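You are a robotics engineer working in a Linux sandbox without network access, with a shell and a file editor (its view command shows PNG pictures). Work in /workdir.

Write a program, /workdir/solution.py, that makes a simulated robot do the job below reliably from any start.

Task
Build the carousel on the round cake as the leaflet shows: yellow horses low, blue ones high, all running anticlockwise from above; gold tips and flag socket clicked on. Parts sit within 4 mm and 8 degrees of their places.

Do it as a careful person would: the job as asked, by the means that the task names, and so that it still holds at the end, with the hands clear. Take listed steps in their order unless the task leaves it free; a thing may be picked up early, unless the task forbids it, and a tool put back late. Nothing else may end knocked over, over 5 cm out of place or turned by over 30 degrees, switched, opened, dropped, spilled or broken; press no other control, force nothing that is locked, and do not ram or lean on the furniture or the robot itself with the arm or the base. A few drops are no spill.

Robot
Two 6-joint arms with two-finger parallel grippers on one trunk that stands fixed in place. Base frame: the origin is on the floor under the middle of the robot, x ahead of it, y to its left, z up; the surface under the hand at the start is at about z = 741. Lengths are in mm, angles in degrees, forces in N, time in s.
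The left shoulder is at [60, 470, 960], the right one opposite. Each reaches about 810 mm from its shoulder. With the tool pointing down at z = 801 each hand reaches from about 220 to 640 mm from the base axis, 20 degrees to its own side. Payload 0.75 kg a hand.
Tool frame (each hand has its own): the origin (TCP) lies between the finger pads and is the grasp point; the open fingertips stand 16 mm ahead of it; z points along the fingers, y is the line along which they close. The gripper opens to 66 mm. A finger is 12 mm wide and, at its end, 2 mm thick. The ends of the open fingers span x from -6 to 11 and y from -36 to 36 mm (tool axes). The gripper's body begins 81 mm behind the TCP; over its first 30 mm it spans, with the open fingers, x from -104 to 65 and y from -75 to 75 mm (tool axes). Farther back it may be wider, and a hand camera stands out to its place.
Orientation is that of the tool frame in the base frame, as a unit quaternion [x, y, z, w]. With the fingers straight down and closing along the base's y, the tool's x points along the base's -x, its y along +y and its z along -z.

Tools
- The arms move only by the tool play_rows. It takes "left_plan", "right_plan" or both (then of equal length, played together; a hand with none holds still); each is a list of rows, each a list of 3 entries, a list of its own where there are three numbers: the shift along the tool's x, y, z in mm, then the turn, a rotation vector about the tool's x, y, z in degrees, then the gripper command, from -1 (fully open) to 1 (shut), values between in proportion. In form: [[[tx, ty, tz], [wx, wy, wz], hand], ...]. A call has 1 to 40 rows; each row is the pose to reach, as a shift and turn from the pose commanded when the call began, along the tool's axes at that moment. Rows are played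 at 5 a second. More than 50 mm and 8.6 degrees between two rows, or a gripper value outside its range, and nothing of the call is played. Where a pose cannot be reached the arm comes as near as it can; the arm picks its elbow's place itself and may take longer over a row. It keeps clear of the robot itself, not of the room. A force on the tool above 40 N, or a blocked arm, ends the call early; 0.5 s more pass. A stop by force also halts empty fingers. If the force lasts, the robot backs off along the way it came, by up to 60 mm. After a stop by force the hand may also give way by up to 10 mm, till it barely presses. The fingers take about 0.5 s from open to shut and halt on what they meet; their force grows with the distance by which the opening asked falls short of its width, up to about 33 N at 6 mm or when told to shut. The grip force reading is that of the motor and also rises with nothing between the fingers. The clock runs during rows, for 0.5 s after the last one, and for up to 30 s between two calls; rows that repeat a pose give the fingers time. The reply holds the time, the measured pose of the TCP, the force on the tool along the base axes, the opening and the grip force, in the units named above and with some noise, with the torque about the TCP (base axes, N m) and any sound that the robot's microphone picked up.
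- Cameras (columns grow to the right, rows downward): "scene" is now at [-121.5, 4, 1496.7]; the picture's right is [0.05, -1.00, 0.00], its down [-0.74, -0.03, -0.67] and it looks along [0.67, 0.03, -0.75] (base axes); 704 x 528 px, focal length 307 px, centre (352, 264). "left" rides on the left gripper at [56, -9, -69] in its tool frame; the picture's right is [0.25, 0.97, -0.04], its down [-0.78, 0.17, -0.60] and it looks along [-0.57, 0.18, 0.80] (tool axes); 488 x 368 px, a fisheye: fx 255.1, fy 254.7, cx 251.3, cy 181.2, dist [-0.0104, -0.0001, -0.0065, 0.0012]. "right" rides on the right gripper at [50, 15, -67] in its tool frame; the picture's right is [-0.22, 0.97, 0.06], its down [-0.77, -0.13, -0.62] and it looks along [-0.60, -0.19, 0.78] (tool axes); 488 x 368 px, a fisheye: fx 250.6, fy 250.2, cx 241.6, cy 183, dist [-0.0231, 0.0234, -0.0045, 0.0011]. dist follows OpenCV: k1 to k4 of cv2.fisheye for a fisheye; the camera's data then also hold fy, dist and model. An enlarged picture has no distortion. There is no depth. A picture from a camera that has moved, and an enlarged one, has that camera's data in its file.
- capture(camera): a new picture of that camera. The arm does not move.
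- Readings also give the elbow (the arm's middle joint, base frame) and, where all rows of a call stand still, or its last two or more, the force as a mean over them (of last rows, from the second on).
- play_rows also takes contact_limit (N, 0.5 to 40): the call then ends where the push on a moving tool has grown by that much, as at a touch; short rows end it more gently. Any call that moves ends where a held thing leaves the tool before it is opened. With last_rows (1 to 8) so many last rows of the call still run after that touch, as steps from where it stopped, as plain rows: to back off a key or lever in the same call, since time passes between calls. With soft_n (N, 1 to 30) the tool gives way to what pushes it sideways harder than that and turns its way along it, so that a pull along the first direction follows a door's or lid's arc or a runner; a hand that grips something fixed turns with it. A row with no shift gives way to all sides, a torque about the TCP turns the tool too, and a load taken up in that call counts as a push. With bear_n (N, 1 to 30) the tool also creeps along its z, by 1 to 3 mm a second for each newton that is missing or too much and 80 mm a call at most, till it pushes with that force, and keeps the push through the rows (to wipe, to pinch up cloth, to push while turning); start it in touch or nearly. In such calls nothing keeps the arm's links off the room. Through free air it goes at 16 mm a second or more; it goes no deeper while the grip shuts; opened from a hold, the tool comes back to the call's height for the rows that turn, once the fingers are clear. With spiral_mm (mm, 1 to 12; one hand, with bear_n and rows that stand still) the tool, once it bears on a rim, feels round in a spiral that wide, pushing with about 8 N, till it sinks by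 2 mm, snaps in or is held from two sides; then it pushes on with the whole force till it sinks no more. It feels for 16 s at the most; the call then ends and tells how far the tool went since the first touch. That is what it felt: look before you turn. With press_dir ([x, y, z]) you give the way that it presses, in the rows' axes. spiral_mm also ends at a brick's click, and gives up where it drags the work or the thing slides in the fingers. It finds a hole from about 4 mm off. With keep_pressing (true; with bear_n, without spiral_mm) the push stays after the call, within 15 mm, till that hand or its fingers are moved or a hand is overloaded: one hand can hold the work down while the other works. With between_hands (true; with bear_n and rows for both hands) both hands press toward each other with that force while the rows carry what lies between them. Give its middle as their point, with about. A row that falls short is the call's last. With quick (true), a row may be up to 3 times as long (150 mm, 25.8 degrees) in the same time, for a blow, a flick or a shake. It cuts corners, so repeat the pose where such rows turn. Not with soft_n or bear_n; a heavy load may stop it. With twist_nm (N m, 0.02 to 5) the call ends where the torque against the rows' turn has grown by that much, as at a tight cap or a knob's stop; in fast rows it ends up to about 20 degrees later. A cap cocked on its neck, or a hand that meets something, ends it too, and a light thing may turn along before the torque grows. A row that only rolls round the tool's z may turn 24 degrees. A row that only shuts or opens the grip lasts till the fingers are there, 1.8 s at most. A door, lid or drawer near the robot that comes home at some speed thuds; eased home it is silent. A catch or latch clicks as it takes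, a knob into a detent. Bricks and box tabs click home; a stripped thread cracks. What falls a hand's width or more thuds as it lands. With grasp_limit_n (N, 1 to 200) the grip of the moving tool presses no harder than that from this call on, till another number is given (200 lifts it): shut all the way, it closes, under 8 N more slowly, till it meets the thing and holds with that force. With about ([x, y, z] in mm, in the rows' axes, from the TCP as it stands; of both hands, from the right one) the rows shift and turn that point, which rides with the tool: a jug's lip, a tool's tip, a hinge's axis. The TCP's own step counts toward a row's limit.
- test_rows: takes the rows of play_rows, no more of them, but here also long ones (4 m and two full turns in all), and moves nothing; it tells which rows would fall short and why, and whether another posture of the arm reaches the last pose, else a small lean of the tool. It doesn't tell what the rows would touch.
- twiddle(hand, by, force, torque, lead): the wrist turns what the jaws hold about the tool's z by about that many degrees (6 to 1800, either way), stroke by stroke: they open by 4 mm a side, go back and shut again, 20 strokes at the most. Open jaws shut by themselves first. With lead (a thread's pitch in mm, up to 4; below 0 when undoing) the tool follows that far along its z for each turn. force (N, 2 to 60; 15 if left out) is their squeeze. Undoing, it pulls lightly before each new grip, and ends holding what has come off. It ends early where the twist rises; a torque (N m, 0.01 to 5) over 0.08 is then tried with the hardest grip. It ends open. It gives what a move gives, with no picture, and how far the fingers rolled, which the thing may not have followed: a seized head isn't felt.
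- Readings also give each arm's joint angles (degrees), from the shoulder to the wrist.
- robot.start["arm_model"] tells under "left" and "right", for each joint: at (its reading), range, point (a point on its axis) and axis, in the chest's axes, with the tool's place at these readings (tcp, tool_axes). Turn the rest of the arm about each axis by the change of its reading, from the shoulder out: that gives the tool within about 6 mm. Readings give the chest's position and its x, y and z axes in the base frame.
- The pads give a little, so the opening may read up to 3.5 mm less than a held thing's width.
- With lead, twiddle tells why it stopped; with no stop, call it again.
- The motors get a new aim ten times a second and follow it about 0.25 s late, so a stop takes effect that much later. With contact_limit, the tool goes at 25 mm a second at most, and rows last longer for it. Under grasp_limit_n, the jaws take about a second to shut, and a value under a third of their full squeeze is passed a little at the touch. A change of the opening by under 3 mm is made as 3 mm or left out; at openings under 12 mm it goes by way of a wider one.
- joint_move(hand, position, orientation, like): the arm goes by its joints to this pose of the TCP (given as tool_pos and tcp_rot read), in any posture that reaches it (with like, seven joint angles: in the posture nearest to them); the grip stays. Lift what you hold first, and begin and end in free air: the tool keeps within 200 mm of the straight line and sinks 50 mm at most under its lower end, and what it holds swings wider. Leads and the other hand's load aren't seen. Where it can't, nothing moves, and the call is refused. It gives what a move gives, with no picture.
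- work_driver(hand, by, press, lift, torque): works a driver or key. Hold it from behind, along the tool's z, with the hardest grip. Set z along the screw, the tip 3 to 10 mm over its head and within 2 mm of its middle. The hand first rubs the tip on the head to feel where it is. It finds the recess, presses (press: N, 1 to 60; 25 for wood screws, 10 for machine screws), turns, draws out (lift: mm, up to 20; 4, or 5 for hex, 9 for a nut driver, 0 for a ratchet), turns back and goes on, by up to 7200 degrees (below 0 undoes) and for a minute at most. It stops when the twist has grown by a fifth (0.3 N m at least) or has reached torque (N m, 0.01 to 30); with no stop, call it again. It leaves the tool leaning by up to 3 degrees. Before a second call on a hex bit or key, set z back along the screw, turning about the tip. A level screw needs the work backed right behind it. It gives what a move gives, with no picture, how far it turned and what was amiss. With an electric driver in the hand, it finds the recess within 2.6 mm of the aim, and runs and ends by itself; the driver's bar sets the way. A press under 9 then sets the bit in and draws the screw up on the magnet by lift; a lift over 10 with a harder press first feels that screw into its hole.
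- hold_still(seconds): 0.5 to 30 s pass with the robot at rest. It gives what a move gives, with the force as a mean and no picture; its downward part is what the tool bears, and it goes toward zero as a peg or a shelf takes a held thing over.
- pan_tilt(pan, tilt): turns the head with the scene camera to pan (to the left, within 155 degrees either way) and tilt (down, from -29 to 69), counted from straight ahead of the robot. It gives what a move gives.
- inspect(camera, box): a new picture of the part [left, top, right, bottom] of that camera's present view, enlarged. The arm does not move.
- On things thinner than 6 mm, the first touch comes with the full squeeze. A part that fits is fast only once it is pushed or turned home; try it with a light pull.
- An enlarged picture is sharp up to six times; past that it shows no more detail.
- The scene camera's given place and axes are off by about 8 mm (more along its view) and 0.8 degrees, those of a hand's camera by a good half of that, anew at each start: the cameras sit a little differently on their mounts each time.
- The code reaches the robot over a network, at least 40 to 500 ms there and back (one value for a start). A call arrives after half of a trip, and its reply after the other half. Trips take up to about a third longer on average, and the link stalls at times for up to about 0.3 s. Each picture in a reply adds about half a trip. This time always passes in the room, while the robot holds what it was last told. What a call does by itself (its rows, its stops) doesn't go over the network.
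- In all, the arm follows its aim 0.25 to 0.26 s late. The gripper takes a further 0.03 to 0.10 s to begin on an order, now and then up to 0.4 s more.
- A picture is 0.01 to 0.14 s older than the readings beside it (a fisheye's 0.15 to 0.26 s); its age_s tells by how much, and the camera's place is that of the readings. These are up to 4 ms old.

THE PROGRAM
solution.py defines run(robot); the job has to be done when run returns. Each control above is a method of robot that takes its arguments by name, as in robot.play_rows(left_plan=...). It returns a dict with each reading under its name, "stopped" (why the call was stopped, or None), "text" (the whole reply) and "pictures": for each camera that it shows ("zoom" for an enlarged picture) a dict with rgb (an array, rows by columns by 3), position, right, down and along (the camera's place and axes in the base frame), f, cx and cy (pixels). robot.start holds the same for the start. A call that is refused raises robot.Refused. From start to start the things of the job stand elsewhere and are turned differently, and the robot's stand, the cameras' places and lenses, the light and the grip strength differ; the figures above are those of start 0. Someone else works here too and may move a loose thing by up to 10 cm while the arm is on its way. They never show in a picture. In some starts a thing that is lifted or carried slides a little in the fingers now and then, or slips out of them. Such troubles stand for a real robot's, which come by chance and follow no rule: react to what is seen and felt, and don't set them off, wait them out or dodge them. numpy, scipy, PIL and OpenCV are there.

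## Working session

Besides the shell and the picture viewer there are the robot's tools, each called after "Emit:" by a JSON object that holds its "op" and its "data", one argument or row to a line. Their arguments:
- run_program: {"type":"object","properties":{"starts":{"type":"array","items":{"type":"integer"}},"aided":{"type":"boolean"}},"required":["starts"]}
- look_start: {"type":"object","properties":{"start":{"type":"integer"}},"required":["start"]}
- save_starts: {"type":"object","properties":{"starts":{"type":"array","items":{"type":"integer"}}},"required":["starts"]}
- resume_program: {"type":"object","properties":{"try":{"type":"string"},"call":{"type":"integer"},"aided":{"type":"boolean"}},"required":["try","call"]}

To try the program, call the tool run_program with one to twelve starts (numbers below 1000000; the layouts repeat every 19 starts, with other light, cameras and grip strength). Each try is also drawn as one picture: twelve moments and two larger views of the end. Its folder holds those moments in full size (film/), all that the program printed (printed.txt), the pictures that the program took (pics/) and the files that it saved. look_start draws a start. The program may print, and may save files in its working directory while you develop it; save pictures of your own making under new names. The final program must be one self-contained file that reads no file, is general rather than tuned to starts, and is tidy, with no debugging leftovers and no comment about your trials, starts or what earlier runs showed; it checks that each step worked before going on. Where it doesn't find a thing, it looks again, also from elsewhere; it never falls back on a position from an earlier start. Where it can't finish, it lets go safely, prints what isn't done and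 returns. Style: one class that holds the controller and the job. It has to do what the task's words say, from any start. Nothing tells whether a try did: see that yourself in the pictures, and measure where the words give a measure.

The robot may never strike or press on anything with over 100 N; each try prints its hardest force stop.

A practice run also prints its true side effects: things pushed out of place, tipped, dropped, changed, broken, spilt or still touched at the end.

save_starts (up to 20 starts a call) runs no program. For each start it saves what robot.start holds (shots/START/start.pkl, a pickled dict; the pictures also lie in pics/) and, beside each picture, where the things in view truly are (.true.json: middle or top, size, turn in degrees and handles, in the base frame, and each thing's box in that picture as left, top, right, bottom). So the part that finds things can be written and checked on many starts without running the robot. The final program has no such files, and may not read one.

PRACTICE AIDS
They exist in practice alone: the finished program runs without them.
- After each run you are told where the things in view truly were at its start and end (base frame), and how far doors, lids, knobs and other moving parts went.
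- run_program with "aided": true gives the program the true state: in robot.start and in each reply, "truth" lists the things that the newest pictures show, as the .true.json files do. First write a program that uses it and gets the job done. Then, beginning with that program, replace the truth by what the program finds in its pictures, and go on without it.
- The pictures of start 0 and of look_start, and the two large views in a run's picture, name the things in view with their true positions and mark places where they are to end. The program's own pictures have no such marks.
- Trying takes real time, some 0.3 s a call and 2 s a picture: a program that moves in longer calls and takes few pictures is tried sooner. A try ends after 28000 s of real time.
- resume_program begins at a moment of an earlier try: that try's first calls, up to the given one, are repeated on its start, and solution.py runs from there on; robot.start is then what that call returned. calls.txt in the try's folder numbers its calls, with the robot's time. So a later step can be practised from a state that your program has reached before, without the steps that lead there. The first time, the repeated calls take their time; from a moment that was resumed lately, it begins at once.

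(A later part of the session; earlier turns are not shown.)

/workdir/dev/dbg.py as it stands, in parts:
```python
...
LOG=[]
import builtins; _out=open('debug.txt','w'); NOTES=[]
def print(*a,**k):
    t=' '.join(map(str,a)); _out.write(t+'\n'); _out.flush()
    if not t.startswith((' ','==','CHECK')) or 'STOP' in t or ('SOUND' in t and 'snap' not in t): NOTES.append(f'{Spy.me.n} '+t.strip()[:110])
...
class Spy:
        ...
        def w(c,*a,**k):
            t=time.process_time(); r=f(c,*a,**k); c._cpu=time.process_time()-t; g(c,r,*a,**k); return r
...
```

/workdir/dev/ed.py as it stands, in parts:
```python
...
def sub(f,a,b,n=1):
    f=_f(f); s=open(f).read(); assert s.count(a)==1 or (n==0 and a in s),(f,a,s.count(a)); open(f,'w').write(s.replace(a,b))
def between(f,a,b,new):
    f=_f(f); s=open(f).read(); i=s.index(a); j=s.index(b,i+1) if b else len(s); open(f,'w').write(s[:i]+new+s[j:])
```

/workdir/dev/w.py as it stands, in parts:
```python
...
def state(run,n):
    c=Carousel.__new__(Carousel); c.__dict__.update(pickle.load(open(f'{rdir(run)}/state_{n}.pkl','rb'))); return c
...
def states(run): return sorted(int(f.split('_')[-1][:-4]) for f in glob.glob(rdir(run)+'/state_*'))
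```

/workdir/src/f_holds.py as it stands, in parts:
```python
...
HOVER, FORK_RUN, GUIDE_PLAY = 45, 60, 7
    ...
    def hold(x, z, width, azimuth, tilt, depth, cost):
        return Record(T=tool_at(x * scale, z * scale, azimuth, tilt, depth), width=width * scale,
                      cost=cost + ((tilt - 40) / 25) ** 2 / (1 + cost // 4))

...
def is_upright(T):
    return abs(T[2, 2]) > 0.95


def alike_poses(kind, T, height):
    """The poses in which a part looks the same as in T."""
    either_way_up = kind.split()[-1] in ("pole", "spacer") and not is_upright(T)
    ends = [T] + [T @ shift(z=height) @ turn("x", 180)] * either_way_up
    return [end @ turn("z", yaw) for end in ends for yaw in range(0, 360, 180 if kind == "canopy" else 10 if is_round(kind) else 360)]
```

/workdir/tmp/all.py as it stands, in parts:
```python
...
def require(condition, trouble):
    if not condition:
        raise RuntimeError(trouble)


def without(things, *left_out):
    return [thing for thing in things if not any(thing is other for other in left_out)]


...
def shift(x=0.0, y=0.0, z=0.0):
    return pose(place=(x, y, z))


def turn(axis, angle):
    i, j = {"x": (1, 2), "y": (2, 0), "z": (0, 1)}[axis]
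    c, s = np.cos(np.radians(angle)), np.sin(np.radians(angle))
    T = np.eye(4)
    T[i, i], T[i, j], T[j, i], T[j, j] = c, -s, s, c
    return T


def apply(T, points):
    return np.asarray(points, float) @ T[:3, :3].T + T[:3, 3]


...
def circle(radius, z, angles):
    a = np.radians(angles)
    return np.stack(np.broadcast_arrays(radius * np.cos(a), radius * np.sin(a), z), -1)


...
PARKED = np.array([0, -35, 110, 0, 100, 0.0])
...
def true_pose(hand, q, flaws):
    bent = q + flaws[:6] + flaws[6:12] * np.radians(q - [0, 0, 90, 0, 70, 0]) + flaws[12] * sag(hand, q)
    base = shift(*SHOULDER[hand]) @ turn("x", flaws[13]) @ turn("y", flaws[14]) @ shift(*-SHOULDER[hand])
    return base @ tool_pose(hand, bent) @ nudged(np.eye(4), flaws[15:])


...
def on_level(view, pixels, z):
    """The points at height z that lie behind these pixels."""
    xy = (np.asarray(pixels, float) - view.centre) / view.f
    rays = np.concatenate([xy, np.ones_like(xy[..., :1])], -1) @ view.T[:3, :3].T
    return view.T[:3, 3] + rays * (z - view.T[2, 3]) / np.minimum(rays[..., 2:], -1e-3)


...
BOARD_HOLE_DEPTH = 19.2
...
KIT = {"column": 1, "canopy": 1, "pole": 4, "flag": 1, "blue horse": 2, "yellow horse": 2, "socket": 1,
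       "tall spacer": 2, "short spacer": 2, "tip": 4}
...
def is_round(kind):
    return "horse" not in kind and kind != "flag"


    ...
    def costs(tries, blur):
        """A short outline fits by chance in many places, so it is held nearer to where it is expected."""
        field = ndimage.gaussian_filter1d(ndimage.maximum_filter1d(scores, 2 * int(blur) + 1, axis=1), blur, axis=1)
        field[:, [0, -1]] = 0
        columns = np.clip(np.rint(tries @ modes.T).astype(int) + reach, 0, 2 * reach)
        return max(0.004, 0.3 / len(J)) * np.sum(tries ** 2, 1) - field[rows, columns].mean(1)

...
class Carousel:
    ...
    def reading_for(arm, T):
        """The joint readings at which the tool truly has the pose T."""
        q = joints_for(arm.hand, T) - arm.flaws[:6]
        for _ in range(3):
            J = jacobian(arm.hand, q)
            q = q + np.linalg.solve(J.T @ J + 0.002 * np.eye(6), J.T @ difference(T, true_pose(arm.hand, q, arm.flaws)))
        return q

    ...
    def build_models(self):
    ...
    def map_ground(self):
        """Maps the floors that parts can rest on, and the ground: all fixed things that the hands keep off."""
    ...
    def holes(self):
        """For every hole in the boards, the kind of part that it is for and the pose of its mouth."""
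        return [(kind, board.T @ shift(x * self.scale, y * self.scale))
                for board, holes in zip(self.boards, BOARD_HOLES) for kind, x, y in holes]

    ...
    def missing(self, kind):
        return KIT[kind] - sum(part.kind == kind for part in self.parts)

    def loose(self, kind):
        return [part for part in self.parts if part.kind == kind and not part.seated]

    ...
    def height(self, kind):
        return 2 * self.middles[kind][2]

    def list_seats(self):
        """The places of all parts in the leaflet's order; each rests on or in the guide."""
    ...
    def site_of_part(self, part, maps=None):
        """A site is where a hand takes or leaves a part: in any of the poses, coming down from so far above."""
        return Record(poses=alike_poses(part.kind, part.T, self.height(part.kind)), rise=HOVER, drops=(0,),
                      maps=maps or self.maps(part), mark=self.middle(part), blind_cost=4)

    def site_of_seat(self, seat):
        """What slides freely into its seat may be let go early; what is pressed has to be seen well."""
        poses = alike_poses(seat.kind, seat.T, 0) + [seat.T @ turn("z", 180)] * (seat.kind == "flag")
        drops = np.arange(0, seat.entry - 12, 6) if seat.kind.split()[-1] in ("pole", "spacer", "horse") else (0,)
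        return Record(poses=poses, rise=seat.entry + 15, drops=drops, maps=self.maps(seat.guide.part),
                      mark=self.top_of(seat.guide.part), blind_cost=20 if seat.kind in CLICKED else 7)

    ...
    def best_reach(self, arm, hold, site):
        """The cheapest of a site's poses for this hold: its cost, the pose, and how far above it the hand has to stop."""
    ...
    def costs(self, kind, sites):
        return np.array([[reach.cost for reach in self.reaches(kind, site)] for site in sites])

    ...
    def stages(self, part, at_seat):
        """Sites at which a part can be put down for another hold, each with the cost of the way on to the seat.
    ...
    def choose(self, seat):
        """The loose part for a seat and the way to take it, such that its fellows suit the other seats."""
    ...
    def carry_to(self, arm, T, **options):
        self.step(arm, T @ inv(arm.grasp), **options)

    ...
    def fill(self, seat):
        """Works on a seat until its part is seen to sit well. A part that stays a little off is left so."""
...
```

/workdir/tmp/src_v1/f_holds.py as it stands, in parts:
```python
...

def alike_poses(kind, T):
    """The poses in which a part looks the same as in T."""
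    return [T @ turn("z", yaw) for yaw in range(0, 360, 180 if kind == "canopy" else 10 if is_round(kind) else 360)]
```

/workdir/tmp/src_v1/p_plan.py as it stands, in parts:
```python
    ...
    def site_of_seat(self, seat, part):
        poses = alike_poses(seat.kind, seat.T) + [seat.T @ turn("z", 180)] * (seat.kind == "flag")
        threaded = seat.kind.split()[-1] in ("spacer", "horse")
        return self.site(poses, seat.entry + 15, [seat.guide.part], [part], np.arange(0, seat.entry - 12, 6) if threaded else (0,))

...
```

```bash
cd /workdir; cat src/o_survey.py; grep -n '"pole"\|spacer"' src/c_shapes.py
```

```text
    # ------------------------------------------------------------ finding the loose parts

    def new_part(self, kind, T, mouth=None):
        """A loose part; mouth is that of the hole which it stands in."""
        return Record(kind=kind, pieces=self.shapes[kind], T=T, mouth=mouth, seated=False, askew=False)

    def middle(self, part):
        return apply(part.T, self.middles[part.kind])

    def points_of(self, part):
        return apply(part.T, self.skins[part.kind])

    def lose(self, part):
        self.parts = without(self.parts, part)
        self.lost.append(part)

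    def looseness(self, part, slack=1):
        """How a part may be off: it has play in its seat, it leans in its hole or on something, or it is shifted on its floor."""
        yaw = 1.5 if part.kind == "canopy" else 0 if is_upright(part.T) and is_round(part.kind) else 12 if part.kind == "flag" else 6
        if part.seated:
            pivot = shift(*part.T[:2, 3], max(part.T[2, 3], self.cake.T[2, 3] - 15))
            return freedom([part], pivot, (0.8, 0.8, 2 * slack), (1.5, 1.5, yaw * slack))
        if part.mouth is not None:
            return freedom([part], part.mouth, (1.2, 1.2, 0.4), (2.5, 2.5, yaw))
        if part.askew:
            return freedom([part], shift(*self.middle(part)), 2, slack * 100 / self.height(part.kind))
        return freedom([part], shift(*self.middle(part)), (1.5 * slack, 1.5 * slack, 0.2), (0, 0, yaw * slack))

    def map_ground(self):
        """Maps the floors that parts can rest on, and the ground: all fixed things that the hands keep off."""
        discs = [Record(T=part.T, pieces=part.pieces[:1]) for part in self.parts if part.kind == "canopy" and part.seated]
        self.floor = height_map([*self.boards, self.cake, *discs], self.table)
        self.levels = [self.top_of(thing)[2] for thing in (*discs, self.cake, self.boards[0])]
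        backdrop = height_map([self.backdrop], 0)
        backdrop[cv2.dilate(height_map([*self.boards, self.cake], 0), np.ones((41, 41))) > 0] = 0
        fixed = [Record(T=np.eye(4), pieces=STAND_SHAPE + SIDES_SHAPE), *self.boards, self.cake]
        self.ground = height_map(fixed, np.maximum(backdrop, self.table))

    def floor_behind(self, view, pixel):
        """The height of the floor under a thing that is seen at this pixel; None if that is out of bounds."""
        for level in self.levels + [self.table]:
            cell = tuple(cells_of(on_level(view, pixel, level + 10)))
            if self.floor[cell] > level - 3:
                return level if self.ground[cell] < level + 20 else None

    def find_boards(self):
        """Finds the two wooden boards and enters them, with their pegs, in the map of the ground."""
        level = self.table + BOARD_HEIGHT * self.scale
        wide = make_view(self.robot.capture(camera="scene")["pictures"]["scene"], self.scene_camera, self.balance["scene"])
        boards, pegs = [], []
        for side, peg_places in zip((1, -1), BOARD_PEGS):
            places = patch(400, 4) + [470, self.cake.T[1, 3] + 320 * side, level]
            tones = sample(wide.tones, project(wide, places))
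            wood = np.maximum(share_of("wood", tones), share_of("pink", tones))
            guesses = []
            for yaw in range(-48, 50, 3):
                beyond = (abs(apply(turn("z", -yaw), patch(210, 4))[..., :2]) - BOARD_SHAPE[0].points[:, :2].max(0) * self.scale).max(2)
                response = cv2.filter2D(wood, -1, np.float32(beyond < 0) * 2 - (beyond < 20))[45:-45, 45:-45]
                guesses.append((response.max(), yaw, places[45:-45, 45:-45].reshape(-1, 3)[response.argmax()]))
            _, yaw, place = max(guesses, key=lambda guess: guess[0])
            board = Record(T=shift(*place) @ turn("z", yaw), pieces=resized(BOARD_SHAPE, self.scale))
            view = self.shoot(None, apply(board.T, board.pieces[0].points), 30)
            traces, _ = fit_outlines([(view, board)], [freedom([board], board.T, (8, 8, 0.1), (0, 0, 2.5))], [self.cake, *self.parts])
            board.quality = traces[0].quality
            require(board.quality > 0.4, "a board with parts was not found")
            boards.append(board)
            pegs += [Record(T=board.T @ shift(x * self.scale, y * self.scale), pieces=[lathe("wood", (2.3, 0), (2.3, height))])
                     for x, y, height in peg_places]
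        self.boards, self.pegs = boards, pegs
        self.map_ground()

    def holes(self):
        """For every hole in the boards, the kind of part that it is for and the pose of its mouth."""
        return [(kind, board.T @ shift(x * self.scale, y * self.scale))
                for board, holes in zip(self.boards, BOARD_HOLES) for kind, x, y in holes]

    def rests(self, kind, lying, yaw_step):
        """The ways in which a part may rest on a floor at height zero."""
        if kind in (("canopy",) if lying else ("pole", "column", "flag")):
            return []
        falls = [turn("x", angle) for angle in ([0] if not lying else [90] if is_round(kind) else [90, -90])]
        falls += [turn("y", angle) for angle in HORSE_TUMBLES if lying and "horse" in kind]
        turns = [turn("z", yaw) @ fall for yaw in range(0, 1 if is_round(kind) and not lying else 360, yaw_step) for fall in falls]
        return [shift(z=-apply(T, self.skins[kind])[:, 2].min()) @ T for T in turns]

    def turn_canopy(self, view, canopy):
        """Turns the canopy's model so that its four holes lie on the dark spots, and its x axis on a white stripe."""
        def tones_at(radius, z, angles):
            return sample(view.tones, project(view, apply(canopy.T, circle(radius, z, angles) * self.scale)))

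        brightness = np.median(tones_at(POLE_CIRCLE, CANOPY_DISC, np.arange(360).reshape(4, 90))[..., 2], 0)
        yaw = np.argmin(ndimage.uniform_filter1d(brightness, 7, mode="wrap"))
        pinkness = share_of("pink", tones_at(36, 13.0, yaw + np.arange(0, 360, 30).reshape(6, 2))).mean(0)
        canopy.T = canopy.T @ turn("z", yaw + 90 * np.argmin(pinkness))

    def spot_in_hole(self, view, kind, mouth):
        best = None
        for yaw in range(0, 1 if is_round(kind) else 360, 45):
            part = self.new_part(kind, mouth @ shift(z=-BOARD_HOLE_DEPTH * self.scale) @ turn("z", yaw), mouth)
            self.bear_out(view, part, 1)
            if part.quality > (best.quality if best else 0.55):
                best = part
        return best

    def guesses(self, view, kind, lying):
        """Rough poses for a kind of part, one for each blot of its colour that no known part explains."""
        colour = next((piece.colour for piece in self.shapes[kind] if piece.colour in HUES), "pink")
        share = np.float32(np.max([share_of(c, view.tones) for c in {colour, NEIGHBOUR_HUES.get(colour, colour)}], 0))
        if HUES[colour][0] < -45:
            wood = np.minimum(cv2.medianBlur(np.uint8(share * 255), 101) / np.float32(255), 0.55)
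            share = np.clip((share - wood) / (1 - wood), 0, 1)
        for known in self.parts:
            share *= 1 - cv2.dilate(silhouette(view, known, lambda piece: 1), np.ones((3, 3), np.uint8))
        if kind == "column":
            stripe_gap = 16 * view.f / norm(view.T[:3, 3] - on_level(view, view.centre, self.table))
            share = cv2.morphologyEx(share, cv2.MORPH_CLOSE, np.ones([int(stripe_gap) | 1] * 2))
        _, _, stats, centres = cv2.connectedComponentsWithStats(np.uint8(cv2.blur(share, (5, 5)) > 0.4))
        rests = self.rests(kind, lying, 4 if kind in ("pole", "column") else 10)
        for (*_, width, height, area), centre in sorted(zip(stats[1:], centres[1:]), key=lambda blot: -blot[0][4])[:10]:
            floor = self.floor_behind(view, centre)
            if area < 40 or floor is None or not rests:
                continue
            options = []
            for rest in rests:
                offset = apply(rest, self.middles[kind])
                part = self.new_part(kind, shift(*on_level(view, centre, floor + offset[2]) - offset) @ rest)
                part.likeness, moved = best_overlay(view, share, part, colour, int(max(width, height) / 2) + 4)
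                part.T = shift(*on_level(view, centre + moved, floor + offset[2]) - offset) @ rest
                options.append(part)
            # The colour does not always tell how a part is turned.
            bar = max(0.4, max(part.likeness for part in options) - 0.1)
            for _ in range(3):
                part = max(options, key=lambda option: option.likeness, default=None)
                if part and part.likeness > bar:
                    options = [option for option in options if norm(difference(option.T, part.T)[3:]) > 60]
                    yield part

    def doubts(self, part):
        """How often a part was looked for in vain at this place; an empty hole in the wood may deceive too."""
        in_vain = sum(lost.kind == part.kind and norm(self.middle(lost) - self.middle(part)) < 6 for lost in self.lost)
        return in_vain + any(norm((mouth - part.T)[:2, 3]) < 9 for _, mouth in self.holes())

    def bear_out(self, view, part, slack):
        for _ in range(1 + (part.kind == "canopy" or part.askew)):
            if part.kind == "canopy":
                self.turn_canopy(view, part)
            part.quality = fit_outlines([(view, part)], [self.looseness(part, slack)], [self.cake, *self.boards, *self.parts])[0][0].quality

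    def spot(self, view, kind, also_lying):
        """The guesses whose outlines are borne out, each with its merit."""
        guesses = [part for lying in range(1 + also_lying) for part in self.guesses(view, kind, lying)]
        for part in guesses:
            part.merit = part.likeness + 0.05 * is_upright(part.T) - 0.12 * self.doubts(part)
            if kind in LOOKALIKES:
                hue = np.median(bearing(view.tones[silhouette(view, part, lambda piece: 1) > 0].T))
                part.merit -= np.interp(hue, *LOOKALIKES[kind])
        guesses = sorted(guesses, key=lambda part: -part.merit)[:(self.missing(kind) + 3) * (1 + 2 * also_lying)]
        for part in list(guesses):
            self.bear_out(view, part, 1)
            if also_lying and 0.4 < part.quality < 0.85:
                tilted = Record(**{**vars(part), "askew": True})
                self.bear_out(view, tilted, 3)
                guesses += [tilted] * int(tilted.quality > max(part.quality + 0.12, 0.75))
        for part in guesses:
            part.merit += part.quality / 2 - 0.05 * part.askew
        return [part for part in guesses if part.quality > 0.55]

    def adopt(self, candidates, most_doubts):
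        """Takes the best candidates for the parts that are missing."""
        for part in sorted(candidates, key=lambda candidate: -candidate.merit):
            is_new = all(norm(self.middle(part) - self.middle(known)) > 14 for known in self.parts)
            if is_new and self.missing(part.kind) and self.doubts(part) <= most_doubts:
                self.parts.append(part)

    def measure_cake(self, rough):
        """The cake's pose near a rough one, and how many of its marks bear that out."""
        view = self.shoot(None, rough[:3, 3] + 20 * UP, 150)
        points, pixels = find_marks(view, rough, self.scale)

        def moved(step):
            return nudged(rough, np.r_[step[:2], 0, 0, 0, step[2]])

        def misfit(step):
            return project(view, apply(moved(step), points * self.scale)) - pixels

        step = least_squares(lambda s: np.r_[3 * misfit(s).ravel(), s / 10], np.zeros(3), loss="soft_l1").x
        return Record(T=moved(step), count=np.sum(norm(misfit(step), axis=1) < 1))

    def follow_cake(self):
        """Looks whether the cake has been shifted; what stands on it and the seats go along."""
        found = self.measure_cake(self.cake.T)
        if found.count < 7:
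            rough = seek_marks(self.shoot(None, self.cake.T[:3, 3], 240), self.cake.T, self.scale)
            found = max(found, self.measure_cake(rough), key=lambda cake: cake.count)
        require(found.count >= 5, "the cake is not where it was")
        motion = found.T @ inv(self.cake.T)
        riders = [seat.part for seat in self.seats if seat.part] + [seat.guide.part for seat in self.seats[:5]]
        for thing in [self.cake, *self.seats, *riders]:
            thing.T = motion @ thing.T
        self.map_ground()

    def missing(self, kind):
        return KIT[kind] - sum(part.kind == kind for part in self.parts)

    def loose(self, kind):
        return [part for part in self.parts if part.kind == kind and not part.seated]

    def view_boards(self):
        return [self.shoot(None, apply(board.T, np.r_[board.pieces[0].points, [(110, 0, 130)]]), 20) for board in self.boards]

    def survey(self):
        """Checks that the boards and the loose parts are where they were, and looks there for those that are missing."""
        views = self.view_boards()
        if any(trace_outline(view, board, [self.cake, *self.parts], [], False).quality < 0.7 * board.quality
               for view, board in zip(views, self.boards)):
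            self.find_boards()
            views = self.view_boards()
        for part in [part for part in self.parts if not part.seated]:
            points = self.points_of(part)
            view = next((view for view in views if in_picture(view, project(view, points)).all()), None) or self.shoot(None, points, 60)
            trace = fit_outlines([(view, part)], [self.looseness(part)], [self.cake, *self.boards, *self.parts])[0][0]
            if trace.quality < 0.45 and trace.count >= 12:
                self.lose(part)
        for kind, mouth in self.holes():
            if self.missing(kind) and all(norm((part.T - mouth)[:2, 3]) > 8 for part in self.parts):
                self.parts += filter(None, [self.spot_in_hole(views[kind != "pole"], kind, mouth)])
        for kind in filter(self.missing, [*KIT, *KIT]):
            strayed = any(part.kind == kind for part in self.lost)
            self.adopt([part for view in views for part in self.spot(view, kind, strayed) if part.merit > 1 or not strayed], 0)

    def search(self, kind):
        """Looks for missing parts all over the table: with the head and then, if none is at hand, with the hands."""
        middle = np.r_[self.cake.T[:2, 3], self.table + 30]
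        last = next((np.r_[part.T[:2, 3], middle[2]] for part in self.lost[::-1] if part.kind == kind), middle)
        places = sorted((middle + (x, y, 0) for x, y in product((-90, 90), range(-500, 501, 200))), key=lambda place: norm(place - last))
        candidates = [part for place in [last, *places] for part in self.spot(self.shoot(None, place, 150), kind, True)]
        self.adopt(candidates, 1)
        if not self.loose(kind):
            self.find_boards()
            self.survey()
        for place in places:
            arm = self.arms[int(place[1] < 0)]
            post = None if self.loose(kind) else self.lookout(arm, place, 100, (), 56)
            if post is not None:
                self.open_to(arm, 66)
                self.travel(arm, post)
                seen = self.spot(self.shoot(arm, place, 140), kind, True)
                self.adopt([part for part in seen if norm(self.middle(part) - place) < 170], 1)
                self.clear_hands()
        if not self.loose(kind):
            self.adopt(candidates, np.inf)
54:    "pole": [lathe("gold", (1.4, 0), (2.85, 2.8), (2.85, 139.7), (1.4, 142.5), sides=24)],
55:    "short spacer": spacer_shape("orange", 13.3),
56:    "tall spacer": spacer_shape("purple", 32.3),
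94:BOARD_HOLES = ([("pole", 109.4, y) for y in BOARD_ROWS], [("column", -52.3, 80.7), ("flag", -52.3, -80.7)])
99:KIT = {"column": 1, "canopy": 1, "pole": 4, "flag": 1, "blue horse": 2, "yellow horse": 2, "socket": 1,
100:       "tall spacer": 2, "short spacer": 2, "tip": 4}
102:LOOKALIKES = {"short spacer": ((-75, -64), (0.6, 0)), "tip": ((-67, -56), (0, 0.6))}
```

```bash
cd /workdir/dev; cat > e1.py <<'EOF'
from ed import *
between('f','def alike_poses',None,'''def alike_poses(kind, T):
    """The poses in which a part looks the same as in T."""
    return [T @ turn("z", yaw) for yaw in range(0, 360, 180 if kind == "canopy" else 10 if is_round(kind) else 360)]

''')
sub('p','''        """A site is where a hand takes or leaves a part: in any of the poses, coming down from so far above."""
        return Record(poses=alike_poses(part.kind, part.T, self.height(part.kind)), rise=HOVER, drops=(0,),
''','''        """A site is where a hand takes or leaves a part: in any of the poses, coming down from so far above."""
        either_way_up = part.tumbled and part.kind.split()[-1] in ("pole", "spacer") and not is_upright(part.T)
        ends = [part.T] + [part.T @ shift(z=self.height(part.kind)) @ turn("x", 180)] * either_way_up
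        return Record(poses=[T for end in ends for T in alike_poses(part.kind, end)], rise=HOVER, drops=(0,),
''')
sub('p','alike_poses(seat.kind, seat.T, 0)','alike_poses(seat.kind, seat.T)')
sub('o','seated=False, askew=False)','seated=False, tumbled=False, askew=False)')
sub('o','''                part.T = shift(*on_level(view, centre + moved, floor + offset[2]) - offset) @ rest
''','''                part.T, part.tumbled = shift(*on_level(view, centre + moved, floor + offset[2]) - offset) @ rest, lying
''')
EOF
python e1.py; cat > k20.py <<'EOF'
from w import *
run='040_start63'
c=state(run,162)
for p in c.parts: p.tumbled=False
seat=c.seats[1]
t=time.time(); part,r=c.choose(seat); print(part.T[:3,3],r.arm.hand,r.cost,time.time()-t)
sites,onward=c.stages(part,c.costs('pole',[c.site_of_seat(seat)])[0])
print(sorted(round(c.best_reach(r.arm,r.hold,s).cost+s.onward,1) for s in sites)[:12])
EOF
python k20.py; tail -c 300 ../src/f_holds.py; head -c 100 ../src/m_ctl.py | cat -A | head -3
```

```text
[626.99 243.18 738.42] left 15.713415167795027 4.778103351593018
[np.float64(57.2), np.float64(57.2), np.float64(57.4), np.float64(57.4), np.float64(57.7), np.float64(57.8), np.float64(57.9), np.float64(58.0), np.float64(58.4), np.float64(59.0), np.float64(59.1), np.float64(59.5)]
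(azimuths, LYING_TILTS)]
    return holds


def is_upright(T):
    return abs(T[2, 2]) > 0.95


def alike_poses(kind, T):
    """The poses in which a part looks the same as in T."""
    return [T @ turn("z", yaw) for yaw in range(0, 360, 180 if kind == "canopy" else 10 if is_round(kind) else 360)]

$
class Carousel:$
    """The controller of both arms, and the job."""$
```

```bash
cd /workdir/dev; ls *.py | tr '\n' ' '; cat > k21.py <<'EOF'
# dry run of the planner with a shifted cake: k21.py half dx dy
from w import *
import w
def dry(c):
    out=[]
    def glide(arm,way):
        arm.q=way[-1]; arm.command=arm.q.copy(); arm.T=true_pose(arm.hand,arm.q,arm.flaws)
        if arm.held: arm.held.T=arm.T@arm.grasp
    def step(arm,T,**k): glide(arm,[c.reading_for(arm,T)])
    def park(arm): glide(arm,[PARKED]); arm.command=PARKED
    def open_to(arm,o,**k): arm.opening=o or arm.hold.width-1.6
    def insert(seat,reach,end): c.carry_to(reach.arm,end); info.append('%s%.0f%s%s'%(reach.arm.hand[0],reach.cost,'d%d'%reach.drop if reach.drop>20 else '','B'*int(reach.blind)))
    pd=c.put_down
    def put_down(arm,a): info.append('>'); pd(arm,a)
    c.glide,c.step,c.park,c.open_to,c.insert,c.put_down=glide,step,park,open_to,insert,put_down
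    c.survey=c.follow_cake=lambda:None; c.look_at_part=c.observe=lambda *a:None; c.look_in_hand=lambda a:True
    c.check_seat=lambda s:setattr(s,'checked',True)
    def search(kind): raise RuntimeError('search')
    c.search=search
    for seat in c.seats:
        info=[]; msgs=[]; w.print=lambda t:msgs.append(t)
        try: c.fill(seat)
        except RuntimeError:
            info.append('FAIL'); p=c.loose(seat.kind)[0]; p.T=seat.T; p.seated=True; seat.part=p
            for a in c.arms: a.held=None; park(a)
        c.map_ground()
        s=''.join(info)
        if msgs or len(s)>2: out.append(seat.kind.split()[-1][:3]+':'+s+(' [%s x%d]'%(msgs[0].split(': ')[1],len(msgs)) if msgs else ''))
    return out
runs={}
for d in sorted(glob.glob('/workdir/runs/0[234]*_start*')):
    run=d.split('/')[-1]
    if len(states(run))>15: runs[int(run.split('start')[1])%19]=run
for s in eval(sys.argv[1]):
  for d in eval(sys.argv[2]):
    run=runs[s]; c=state(run,states(run)[1]); c0=state(run,states(run)[0]); t=time.time()
    for a in c.arms: a.held=None; a.bias=np.zeros(6); a.q=PARKED; a.command=PARKED; a.T=true_pose(a.hand,a.q,a.flaws)
    for p in c.parts: p.tumbled=p.askew=False
    c.last_hold=Record(cost=0); parts=c.parts; c.build_models(); col=c.seats[0].part
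    col.seated=False; col.T=[m for k,m in c.holes() if k=='column'][0]@shift(z=-BOARD_HOLE_DEPTH*c.scale)
    c.cake.T=shift(*d)@c.cake.T; c.map_ground(); c.list_seats()
    miss={k:c.missing(k) for k in KIT if c.missing(k)}
    print(s,d,c.cake.T[:2,3].round(),miss or '',' '.join(dry(c)),'%.0fs'%(time.time()-t),flush=True)
EOF
time python k21.py [6] "[(100,0)]"
```

```text
a1.py a2.py c1.py c2.py c3.py c4.py c5.py c6.py c7.py cp.py dbg.py e1.py e2.py e3.py e4.py e5.py ed.py ev.py f1.py f2.py f3.py f4.py f5.py f6.py g1.py g2.py g3.py hy.py js.py k1.py k10.py k11.py k12.py k13.py k14.py k15.py k16.py k17.py k18.py k19.py k2.py k20.py k3.py k4.py k5.py k6.py k7.py k8.py k9.py kin0.py mont.py p1.py pl.py q1.py q2.py q3.py q4.py q5.py q6.py q7.py q8.py s1.py sf.py sm.py t1.py t10.py t12.py t2.py t3.py t4.py t5.py t6.py t7.py t8.py t9.py trial.py u.py v1.py v2.py vz.py w.py x1.py x10.py x2.py x3.py x4.py x5.py x6.py x7.py x8.py x9.py xa.py xd.py Traceback (most recent call last):
  File "/workdir/tmp/all.py", line 1984, in fill
    self.advance(seat)
    ~~~~~~~~~~~~^^^^^^
  File "/workdir/tmp/all.py", line 1954, in advance
    self.take(*self.choose(seat))
               ~~~~~~~~~~~^^^^^^
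  File "/workdir/tmp/all.py", line 1561, in choose
    require(totals.min() < np.inf, f"no hand can bring the {seat.kind} to its place")
    ~~~~~~~^^^^^^^^^^^^^^^^^^^^^^^^^^^^^^^^^^^^^^^^^^^^^^^^^^^^^^^^^^^^^^^^^^^^^^^^^^
  File "/workdir/tmp/all.py", line 17, in require
    raise RuntimeError(trouble)
RuntimeError: no hand can bring the pole to its place

During handling of the above exception, another exception occurred:

Traceback (most recent call last):
  File "/workdir/dev/k21.py", line 43, in <module>
    print(s,d,c.cake.T[:2,3].round(),miss or '',' '.join(dry(c)),'%.0fs'%(time.time()-t),flush=True)
                                                         ~~~^^^
  File "/workdir/dev/k21.py", line 22, in dry
    try: c.fill(seat)
         ~~~~~~^^^^^^
  File "/workdir/tmp/all.py", line 1985, in fill
    except (RuntimeError, self.robot.Refused) as trouble:
                          ^^^^^^^^^^
AttributeError: 'Carousel' object has no attribute 'robot'

real	0m25.853s
user	0m25.325s
sys	0m0.512s
```

```bash
cd /workdir/dev; sed -i "s/    c.last_hold=Record(cost=0); parts/    c.robot=Record(Refused=KeyError); c.last_hold=Record(cost=0); parts/" k21.py
python - <<'EOF'
s=open('k21.py').read()
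s=s.replace("info=[]; msgs=[]; w.print=lambda t:msgs.append(t)","info=[]; msgs=[]; w.print=lambda t:(msgs.append(t),require(len(msgs)<3 and 'no hand can' not in t,'x'))")
s=s.replace("def dry(c):","import builtins\nprint=builtins.print\ndef dry(c):")
open('k21.py','w').write(s)
EOF
(timeout 560 python k21.py [6] "[(100,0),(70,-70),(-100,0)]" > ../tmp/o1.txt 2>&1 & timeout 560 python k21.py [10] "[(100,0),(70,70),(-100,0)]" > ../tmp/o2.txt 2>&1; wait); cat ../tmp/o1.txt ../tmp/o2.txt; cat ../src/e_room.py; sed -n 80,107p ../src/c_shapes.py
```

```text
6 (100, 0) [681. -27.]  pol:>r14 pol:FAIL [no hand can bring the pole to its place x1] spa:>>>r15d54 spa:FAIL [no hand can bring the short spacer to its place x1] hor:FAIL [no hand can bring the yellow horse to its place x1] hor:>r14 hor:>r4 hor:l15 can:>r3 tip:FAIL [no hand can bring the tip to its place x1] fla:FAIL [no hand can bring the flag to its place x1] 187s
6 (70, -70) [651. -97.]  pol:>>r14 pol:FAIL [no hand can bring the pole to its place x1] pol:r14 spa:>r2 spa:r32d84 hor:FAIL [no hand can bring the yellow horse to its place x1] hor:>r15 hor:>r3 hor:>r3 tip:FAIL [no hand can bring the tip to its place x1] 211s
6 (-100, 0) [481. -27.]  spa:>r2 spa:>l2 hor:>r2 87s
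10 (100, 0) [603.  54.]  pol:l11B spa:l29d72B spa:>l4 hor:>l3 hor:>r5 hor:>r3 fla:FAIL [no hand can bring the flag to its place x1] 134s
10 (70, 70) [573. 124.]  spa:l24d72 hor:>l3 hor:>l22d42 can:>l2 tip:>l2 soc:>l2 fla:FAIL [no hand can bring the flag to its place x1] 210s
10 (-100, 0) [403.  54.]  spa:l10d42 hor:>l22d42 82s

# ---------------------------------------------------------------- free space, as a map of heights

CELL, MAP_CORNER, MAP_SIZE = 1.5, np.array([-60.0, -800.0]), np.array([680, 1070])
MARGINS = (0, 1.5, 3, 4.5, 6, 9, 13.5)
ARM_GAP = 50


def skin(pieces, spacing):
    """Points spread over the surface of the pieces."""
    found = []
    for piece in pieces:
        if piece.planes is not None:
            for triangle in piece.points[ConvexHull(piece.points).simplices]:
                n = int(1.5 * norm(triangle - triangle[[1, 2, 0]], axis=1).max() / spacing) + 1
                found.append(np.array([(i, j, n - i - j) for i in range(n + 1) for j in range(n + 1 - i)]) / n @ triangle)
    points = np.concatenate([piece.points for piece in pieces] + found)
    return points[np.unique(np.floor(points / spacing), axis=0, return_index=True)[1]]


def cells_of(points):
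    return np.clip(np.rint((points[..., :2] - MAP_CORNER) / CELL).astype(int), 0, MAP_SIZE - 1)


def height_map(bodies, ground):
    """The ground's heights with the bodies standing on it."""
    heights = np.array(np.broadcast_to(ground, MAP_SIZE), np.float32, order="C")
    for body in bodies:
        for piece in body.pieces:
            if piece.planes is None:
                continue
            cells = cells_of(apply(body.T, piece.points))
            window = tuple(slice(low, high + 1) for low, high in zip(cells.min(0), cells.max(0)))
            x, y = (index * CELL + corner for index, corner in zip(np.ogrid[window], MAP_CORNER))
            bottom, top = -np.inf, np.inf
            for a, b, c, d in piece.planes @ inv(body.T):
                if c < 0:
                    bottom = np.maximum(bottom, (a * x + b * y + d) / (1e-6 - c))
                else:
                    top = np.minimum(top, -(a * x + b * y + d) / (1e-6 + c))
            heights[window] = np.maximum(heights[window], np.where(top >= bottom, top, 0))
    return heights


def with_margins(heights):
    """One map for each of the MARGINS, with everything grown by that much."""
    discs = [np.uint8(norm(patch(margin, CELL), axis=2) <= margin + 0.3) for margin in MARGINS]
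    return np.dstack([cv2.dilate(heights, disc) + margin for disc, margin in zip(discs, MARGINS)])


def clearance(maps, points):
    """The widest margin that all the points keep; below zero where they are inside something."""
    i, j = cells_of(points).T
    kept = np.sum(np.all(maps[i, j] < points[:, 2:], 0))
    return MARGINS[kept - 1] if kept else -1.0

    camera = apply(pose(mount[:3, :3], (53, y, -82)), list(product((-9, 9), repeat=3)))
    return [block("dark", *sides) for sides in HAND_BLOCKS + [((20, 48), (y - 5, y + 5), (-94, -80))]] + [solid("dark", camera)]


CAKE_SHAPE = [lathe("mint", (100, -CAKE_HEIGHT), (100, -1.5)), lathe("white", (116, -CAKE_HEIGHT), (116, 12 - CAKE_HEIGHT))]
STAND_SHAPE = [block("dark", (-100, 188), (-620, 620), (0, 838)),
               *[solid("dark", lathe("dark", (105, -900), (105, 60)).points + place) for place in SHOULDER.values()]]
# The hands stay out of the room beside the robot, and out of that behind the cake, where the leaflet leans.
SIDES_SHAPE = [block("dark", (-100, 1000), (690 * side, 900 * side), (0, 1400)) for side in (-1, 1)]
BACKDROP_SHAPE = [slab("dark", 660, (150, 0), (220, 320), (800, 320), (800, 0))]

BOARD_SHAPE = [block("wood", (-137.7, 137.7), (-114, 114), (-BOARD_HEIGHT, 0))]
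BOARD_ROWS = (-85.5, -28.5, 28.5, 85.5)
# Of the left and the right board: the holes that parts stand in, and the pegs (x, y, height).
BOARD_HOLES = ([("pole", 109.4, y) for y in BOARD_ROWS], [("column", -52.3, 80.7), ("flag", -52.3, -80.7)])
BOARD_PEGS = ([(38, y, 9) for y in BOARD_ROWS] + list(product((-34, -104.5), (-57, 57), [16])), [])
BOARD_HOLE_DEPTH = 19.2

# How many there are of each part; the large ones come first, since they explain most of a picture.
KIT = {"column": 1, "canopy": 1, "pole": 4, "flag": 1, "blue horse": 2, "yellow horse": 2, "socket": 1,
       "tall spacer": 2, "short spacer": 2, "tip": 4}
# These two are much alike from afar; hues, and how much they speak against each.
LOOKALIKES = {"short spacer": ((-75, -64), (0.6, 0)), "tip": ((-67, -56), (0, 0.6))}


def is_round(kind):
    return "horse" not in kind and kind != "flag"
```

```bash
cd /workdir/dev; grep -l "^[0-9]* cake" ../runs/0*/notes.txt; grep -h "^[0-9]* cake" ../runs/0*/notes.txt; sed -n 40,78p ../src/c_shapes.py; cat > k22.py <<'EOF'
from w import *
runs={}
for d in sorted(glob.glob('/workdir/runs/0[234]*_start*')):
    run=d.split('/')[-1]
    if len(states(run))>20 and run!='040_start63': runs[int(run.split('start')[1])%19]=run
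for s in sorted(runs):
    o=[]
    for r,a in [(0,0)]+list(product((60,100),(0,45,-45,90,-90,180))):
        run=runs[s]; c=state(run,states(run)[-1]); c.build_models()
        for arm in c.arms: arm.held=None
        M=shift(*circle(r,0,a)); 
        for thing in [c.cake,*c.seats,*[q.part for q in c.seats if q.part],*[q.guide.part for q in c.seats[:5]]]: thing.T=M@thing.T
        hit=any((np.maximum(abs(apply(inv(b.T),c.cake.T[:3,3])[:2])-np.array([137.7,114])*c.scale,0)**2).sum()**.5<116*c.scale for b in c.boards)
        if hit: o.append('  -  '); continue
        c.parts=without(c.parts,c.seats[-1].part); c.map_ground()
        cs=c.costs('flag',[c.site_of_seat(c.seats[-1])])[0].reshape(2,-1).min(1)
        o.append('%2.0f/%2.0f'%tuple(np.minimum(cs,99)))
        if r==0: p=c.cake.T[:2,3].round()
    print('%2d'%s,' '.join(o),p,flush=True)
EOF
python k22.py
```

```text
../runs/034_start117/notes.txt
../runs/035_start124/notes.txt
../runs/040_start63/notes.txt
138 cake 1 [-2.6 -2.7  0.   0.   0.  -1.7]
140 cake 12 [-31.5  41.    0.    0.    0.    0.1]
314 cake 0 [0. 0. 0. 0. 0. 0.]
316 cake 13 [ 6.7  1.3  0.   0.   0.  -2.4]
139 cake 0 [0. 0. 0. 0. 0. 0.]
141 cake 14 [69.3  9.2  0.   0.   0.   0.5]


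def horse_shape(colour):
    limbs = [np.concatenate([circle(r, 0, np.arange(0, 360, 30))[:, :2] + (x, z) for x, z, r in discs]) for discs in HORSE_LIMBS]
    return [slab(colour, 12.3, *corners) for corners in limbs] + [lathe(colour, (6, 0), (6, 29)), bore(3.6, (0, 0, 28.5))]


def spacer_shape(colour, height):
    return [lathe(colour, (7.6, 0), (8.1, 0.5), (8.1, height - 0.5), (7.6, height)), bore(3.6, (0, 0, height - 0.5))]


SHAPES = {
    "column": [lathe("white", (6, 0), (7.6, 3), (7.6, 33.6)), lathe("striped", (13.5, 33.6), (13.5, 125)),
               lathe("white", (3.8, 125), (3.8, 176), (2.2, 179.6))],
    "pole": [lathe("gold", (1.4, 0), (2.85, 2.8), (2.85, 139.7), (1.4, 142.5), sides=24)],
    "short spacer": spacer_shape("orange", 13.3),
    "tall spacer": spacer_shape("purple", 32.3),
    "yellow horse": horse_shape("yellow"),
    "blue horse": horse_shape("blue"),
    "canopy": [lathe("pink", (75.7, 0), (75.7, CANOPY_DISC), sides=48), lathe("striped", (49, CANOPY_DISC), (13.3, 26)),
               lathe("white", (13.3, 26), (13.3, 41.8)), bore(4.6, (0, 0, 41.5)), *[bore(4.2, ring + CANOPY_DISC * UP) for ring in RINGS]],
    "tip": [lathe("gold", (7.55, 0), (7.55, 7.8), (7.1, 12.3), (2.85, 16.15))],
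    "socket": [lathe("gold", (12.35, 0), (12.35, 15.2)), lathe("gold", (8.5, 15.2), (8.5, 29.8), (8, 30.4)), bore(2.1, (0, 0, 29.9))],
    "flag": [lathe("white", (0.8, 0), (1.65, 2), (1.65, 33.3), sides=16),
             *[slab("red", 4.5, (-8.5, z), (12.9, z), (8.2, 43.3), (-8.5, 43.3)) for z in (33.2, 53.4)]],
}

FINGER = np.array([*product((-2.5, 7.5), (0, 1.8), [16]), *product((-29.7, 28.5), [7.4], [-60]), *product((-22.5, 21), [31.5], [-51]),
                   *product((-20, 20), (8, 31.5), [-81])])
HAND_BLOCKS = [((-20, 20), (-74, 74), (-102, -79)), ((-38, 22), (-32, 32), (-140, -88)),
               ((-110, -38), (-22, 22), (-140, -99)), ((-25, 25), (-30, 30), (-225, -140))]


def finger_shape(opening):
    return [solid("glossy", (FINGER + [0, opening / 2, 0]) * [1, side, 1]) for side in (-1, 1)]


def palm_shape(mount):
    """The hand behind the fingers, and its small camera on a stalk."""
 0  2/ 2  2/99  2/99  2/ 3  2/99  2/ 2  2/ 2 14/99  2/99 14/ 3   -    2/ 2  2/ 2 [490.  93.]
 1 14/ 2 14/ 2   -   14/ 2   -     -    3/ 2   -     -     -     -     -    3/ 2 [459. -53.]
 2  2/ 2  2/ 2  2/ 2  2/ 2  2/ 2  2/ 2  2/ 2  2/ 2  2/16 14/ 2   -   14/ 2  2/ 2 [393.  48.]
 3  2/ 2  2/ 2   -    2/ 2   -    2/ 2  2/ 2  3/ 3   -    4/ 2   -     -    2/ 2 [437.  11.]
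 4  3/ 2 14/ 2  4/ 2 14/ 2  2/ 2 14/ 2  2/ 2 14/ 2   -   15/ 2   -     -    2/ 2 [481. -25.]
 5  2/ 2  3/ 2  2/ 3 14/ 2   -   14/ 2  2/ 2 14/ 3   -   14/ 2   -   14/ 2  2/ 2 [461.  76.]
 6 14/ 2 14/ 2 14/ 2   -   14/ 2   -    3/ 2 14/ 2 14/ 3   -    3/ 2   -    2/ 2 [512. -37.]
 7  2/ 2  2/ 2  2/15  3/ 2  2/14  2/ 2  2/ 2  2/ 3  2/99 14/ 2   -   14/ 2  2/ 2 [457.  44.]
 8  2/ 2 14/ 4  3/15 15/ 2  2/ 3  3/ 2  2/ 2 14/15  3/99 99/ 3  2/99 99/ 2  2/ 2 [518.  -4.]
 9  2/ 2 14/ 2  2/ 3 14/ 2   -   14/ 2  2/ 2 14/ 2  2/99 14/ 2   -     -     -   [446.  83.]
10  2/ 2  3/99  2/99  3/ 3  2/99  2/ 2  2/ 2 14/99  2/99   -    2/99   -    2/ 2 [503.  54.]
11  2/ 2 14/ 2  2/ 2   -    2/ 2   -    2/ 2 14/ 2  3/ 2   -    2/ 2   -    2/ 2 [431. -74.]
12  2/ 2  3/ 2  2/ 2  3/ 2  2/ 2  2/ 2  2/ 2 14/ 2  2/ 2 14/ 2   -     -    2/ 2 [427.  42.]
14  2/ 2  3/ 2  2/ 2  4/ 2   -    2/ 2  2/ 2 14/ 2  2/ 3 14/ 2   -     -    2/ 2 [456.   4.]
15 14/ 3 14/99 14/99 15/14 14/99   -    3/ 2 16/99 14/99   -    3/99   -    2/ 2 [571.   3.]
16  3/ 2 14/ 2  4/ 2 14/ 2  2/ 2 14/ 2  2/ 2 14/ 2 14/ 2 14/ 2   -   14/ 2  2/ 2 [443.  20.]
17  2/ 2  2/ 2  2/ 2  3/ 2  2/ 2  2/ 2  2/ 2 14/ 2   -   14/ 2   -     -    2/ 2 [385.  38.]
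18 14/ 2 14/ 2 14/ 2 14/ 2 14/ 2 14/ 2 14/ 2 14/ 2   -     -     -     -   14/ 2 [483. -70.]
```

```bash
cd /workdir/dev; cat > k23.py <<'EOF'
from w import *
run='040_start124'
for d in [(100,0),(70,70),(0,60)]:
    c=state(run,states(run)[-3]); c.build_models()
    if c.seats[-1].part: c=state(run,states(run)[-4]); c.build_models()
    for arm in c.arms: arm.held=None
    for p in c.parts: p.tumbled=False
    M=shift(*d)
    for thing in [c.cake,*c.seats,*[q.part for q in c.seats if q.part],*[q.guide.part for q in c.seats[:5]]]: thing.T=M@thing.T
    c.map_ground(); part=c.loose('flag')[0]
    f=lambda a:print('\n'.join(' '.join('%2.0f'%x if x<99 else ' .' for x in r) for r in a.reshape(2,-1)))
    at_seat=c.costs('flag',[c.site_of_seat(c.seats[-1])])[0]; print(d,'seat'); f(at_seat)
    print('part'); f(c.costs('flag',[c.site_of_part(part)])[0])
    sites,on=c.stages(part,at_seat); print('sites',len(sites)); f(c.costs('flag',sites).min(0))
EOF
python k23.py
```

```text
(100, 0) seat
 .  .  .  .  .  .  .  .  .  .  .  .  .  .  .  .  .  .  .  .  .  .  .  . 15 15  .  . 14 14 14 15 15  .  . 14 14 14
 .  .  .  .  .  .  .  .  .  .  .  .  .  .  .  .  .  .  .  .  .  .  .  .  .  .  .  .  .  .  .  .  .  .  .  .  .  .
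part
 .  .  .  .  .  .  .  .  .  .  .  .  .  .  .  .  .  .  .  .  .  .  .  .  .  .  .  .  .  .  .  .  .  .  .  .  .  .
 9  8  7  2  2  2  2  2  2  2  2  2  9  8  3  2  2  2  2  2  2  2  2  2  .  . 19 14  .  .  .  . 20 19  .  .  .  .
sites 128
 .  .  .  .  .  .  .  .  .  .  .  .  .  .  .  .  .  .  .  .  .  .  .  . 15  .  .  .  . 18 18 15  .  .  .  . 18 18
 .  .  .  .  .  .  .  .  .  .  .  .  .  .  .  .  .  .  .  .  .  .  .  . 15  .  .  .  . 18 18 15  .  .  .  . 18 18
(70, 70) seat
 .  .  .  .  .  .  .  .  4  3  2  2  .  .  .  .  .  .  .  .  4  3  2  2 15 15 22 14 14 14 14 15 15 22 14 14 14 14
 .  .  .  .  .  .  .  .  .  .  .  .  .  .  .  .  .  .  .  .  .  .  .  .  .  .  .  .  .  .  .  .  .  .  .  .  .  .
part
 .  .  .  .  .  .  .  .  .  .  .  .  .  .  .  .  .  .  .  .  .  .  .  .  .  .  .  .  .  .  .  .  .  .  .  .  .  .
 9  8  7  2  2  2  2  2  2  2  2  2  9  8  3  2  2  2  2  2  2  2  2  2  .  . 19 14  .  .  .  . 20 19  .  .  .  .
sites 128
 .  .  .  .  .  .  .  .  .  .  .  .  .  .  .  .  .  .  .  .  .  .  .  . 15  .  .  .  . 18 18 15  .  .  .  . 18 18
 .  .  .  .  .  .  .  .  .  .  .  .  .  .  .  .  .  .  .  .  .  .  .  . 15  .  .  .  . 18 18 15  .  .  .  . 18 18
(0, 60) seat
13  .  .  .  3  2  2  2  2  2  2  2 13  .  .  .  3  2  2  2  2  2  2  2 15 15 21 14 14 14 14 15 15 21 14 14 14 14
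 .  .  .  .  .  .  .  .  .  .  .  .  .  .  .  .  .  .  .  .  .  .  .  .  .  .  .  .  .  .  .  .  .  .  .  .  .  .
part
 .  .  .  .  .  .  .  .  .  .  .  .  .  .  .  .  .  .  .  .  .  .  .  .  .  .  .  .  .  .  .  .  .  .  .  .  .  .
 9  8  7  2  2  2  2  2  2  2  2  2  9  8  3  2  2  2  2  2  2  2  2  2  .  . 19 14  .  .  .  . 20 19  .  .  .  .
sites 128
 .  .  .  .  .  .  .  .  .  .  .  .  .  .  .  .  .  .  .  .  .  .  .  . 15  .  .  .  . 18 18 15  .  .  .  . 18 18
 .  .  .  .  .  .  .  .  .  .  .  .  .  .  .  .  .  .  .  .  .  .  .  . 15  .  .  .  . 18 18 15  .  .  .  . 18 18
```

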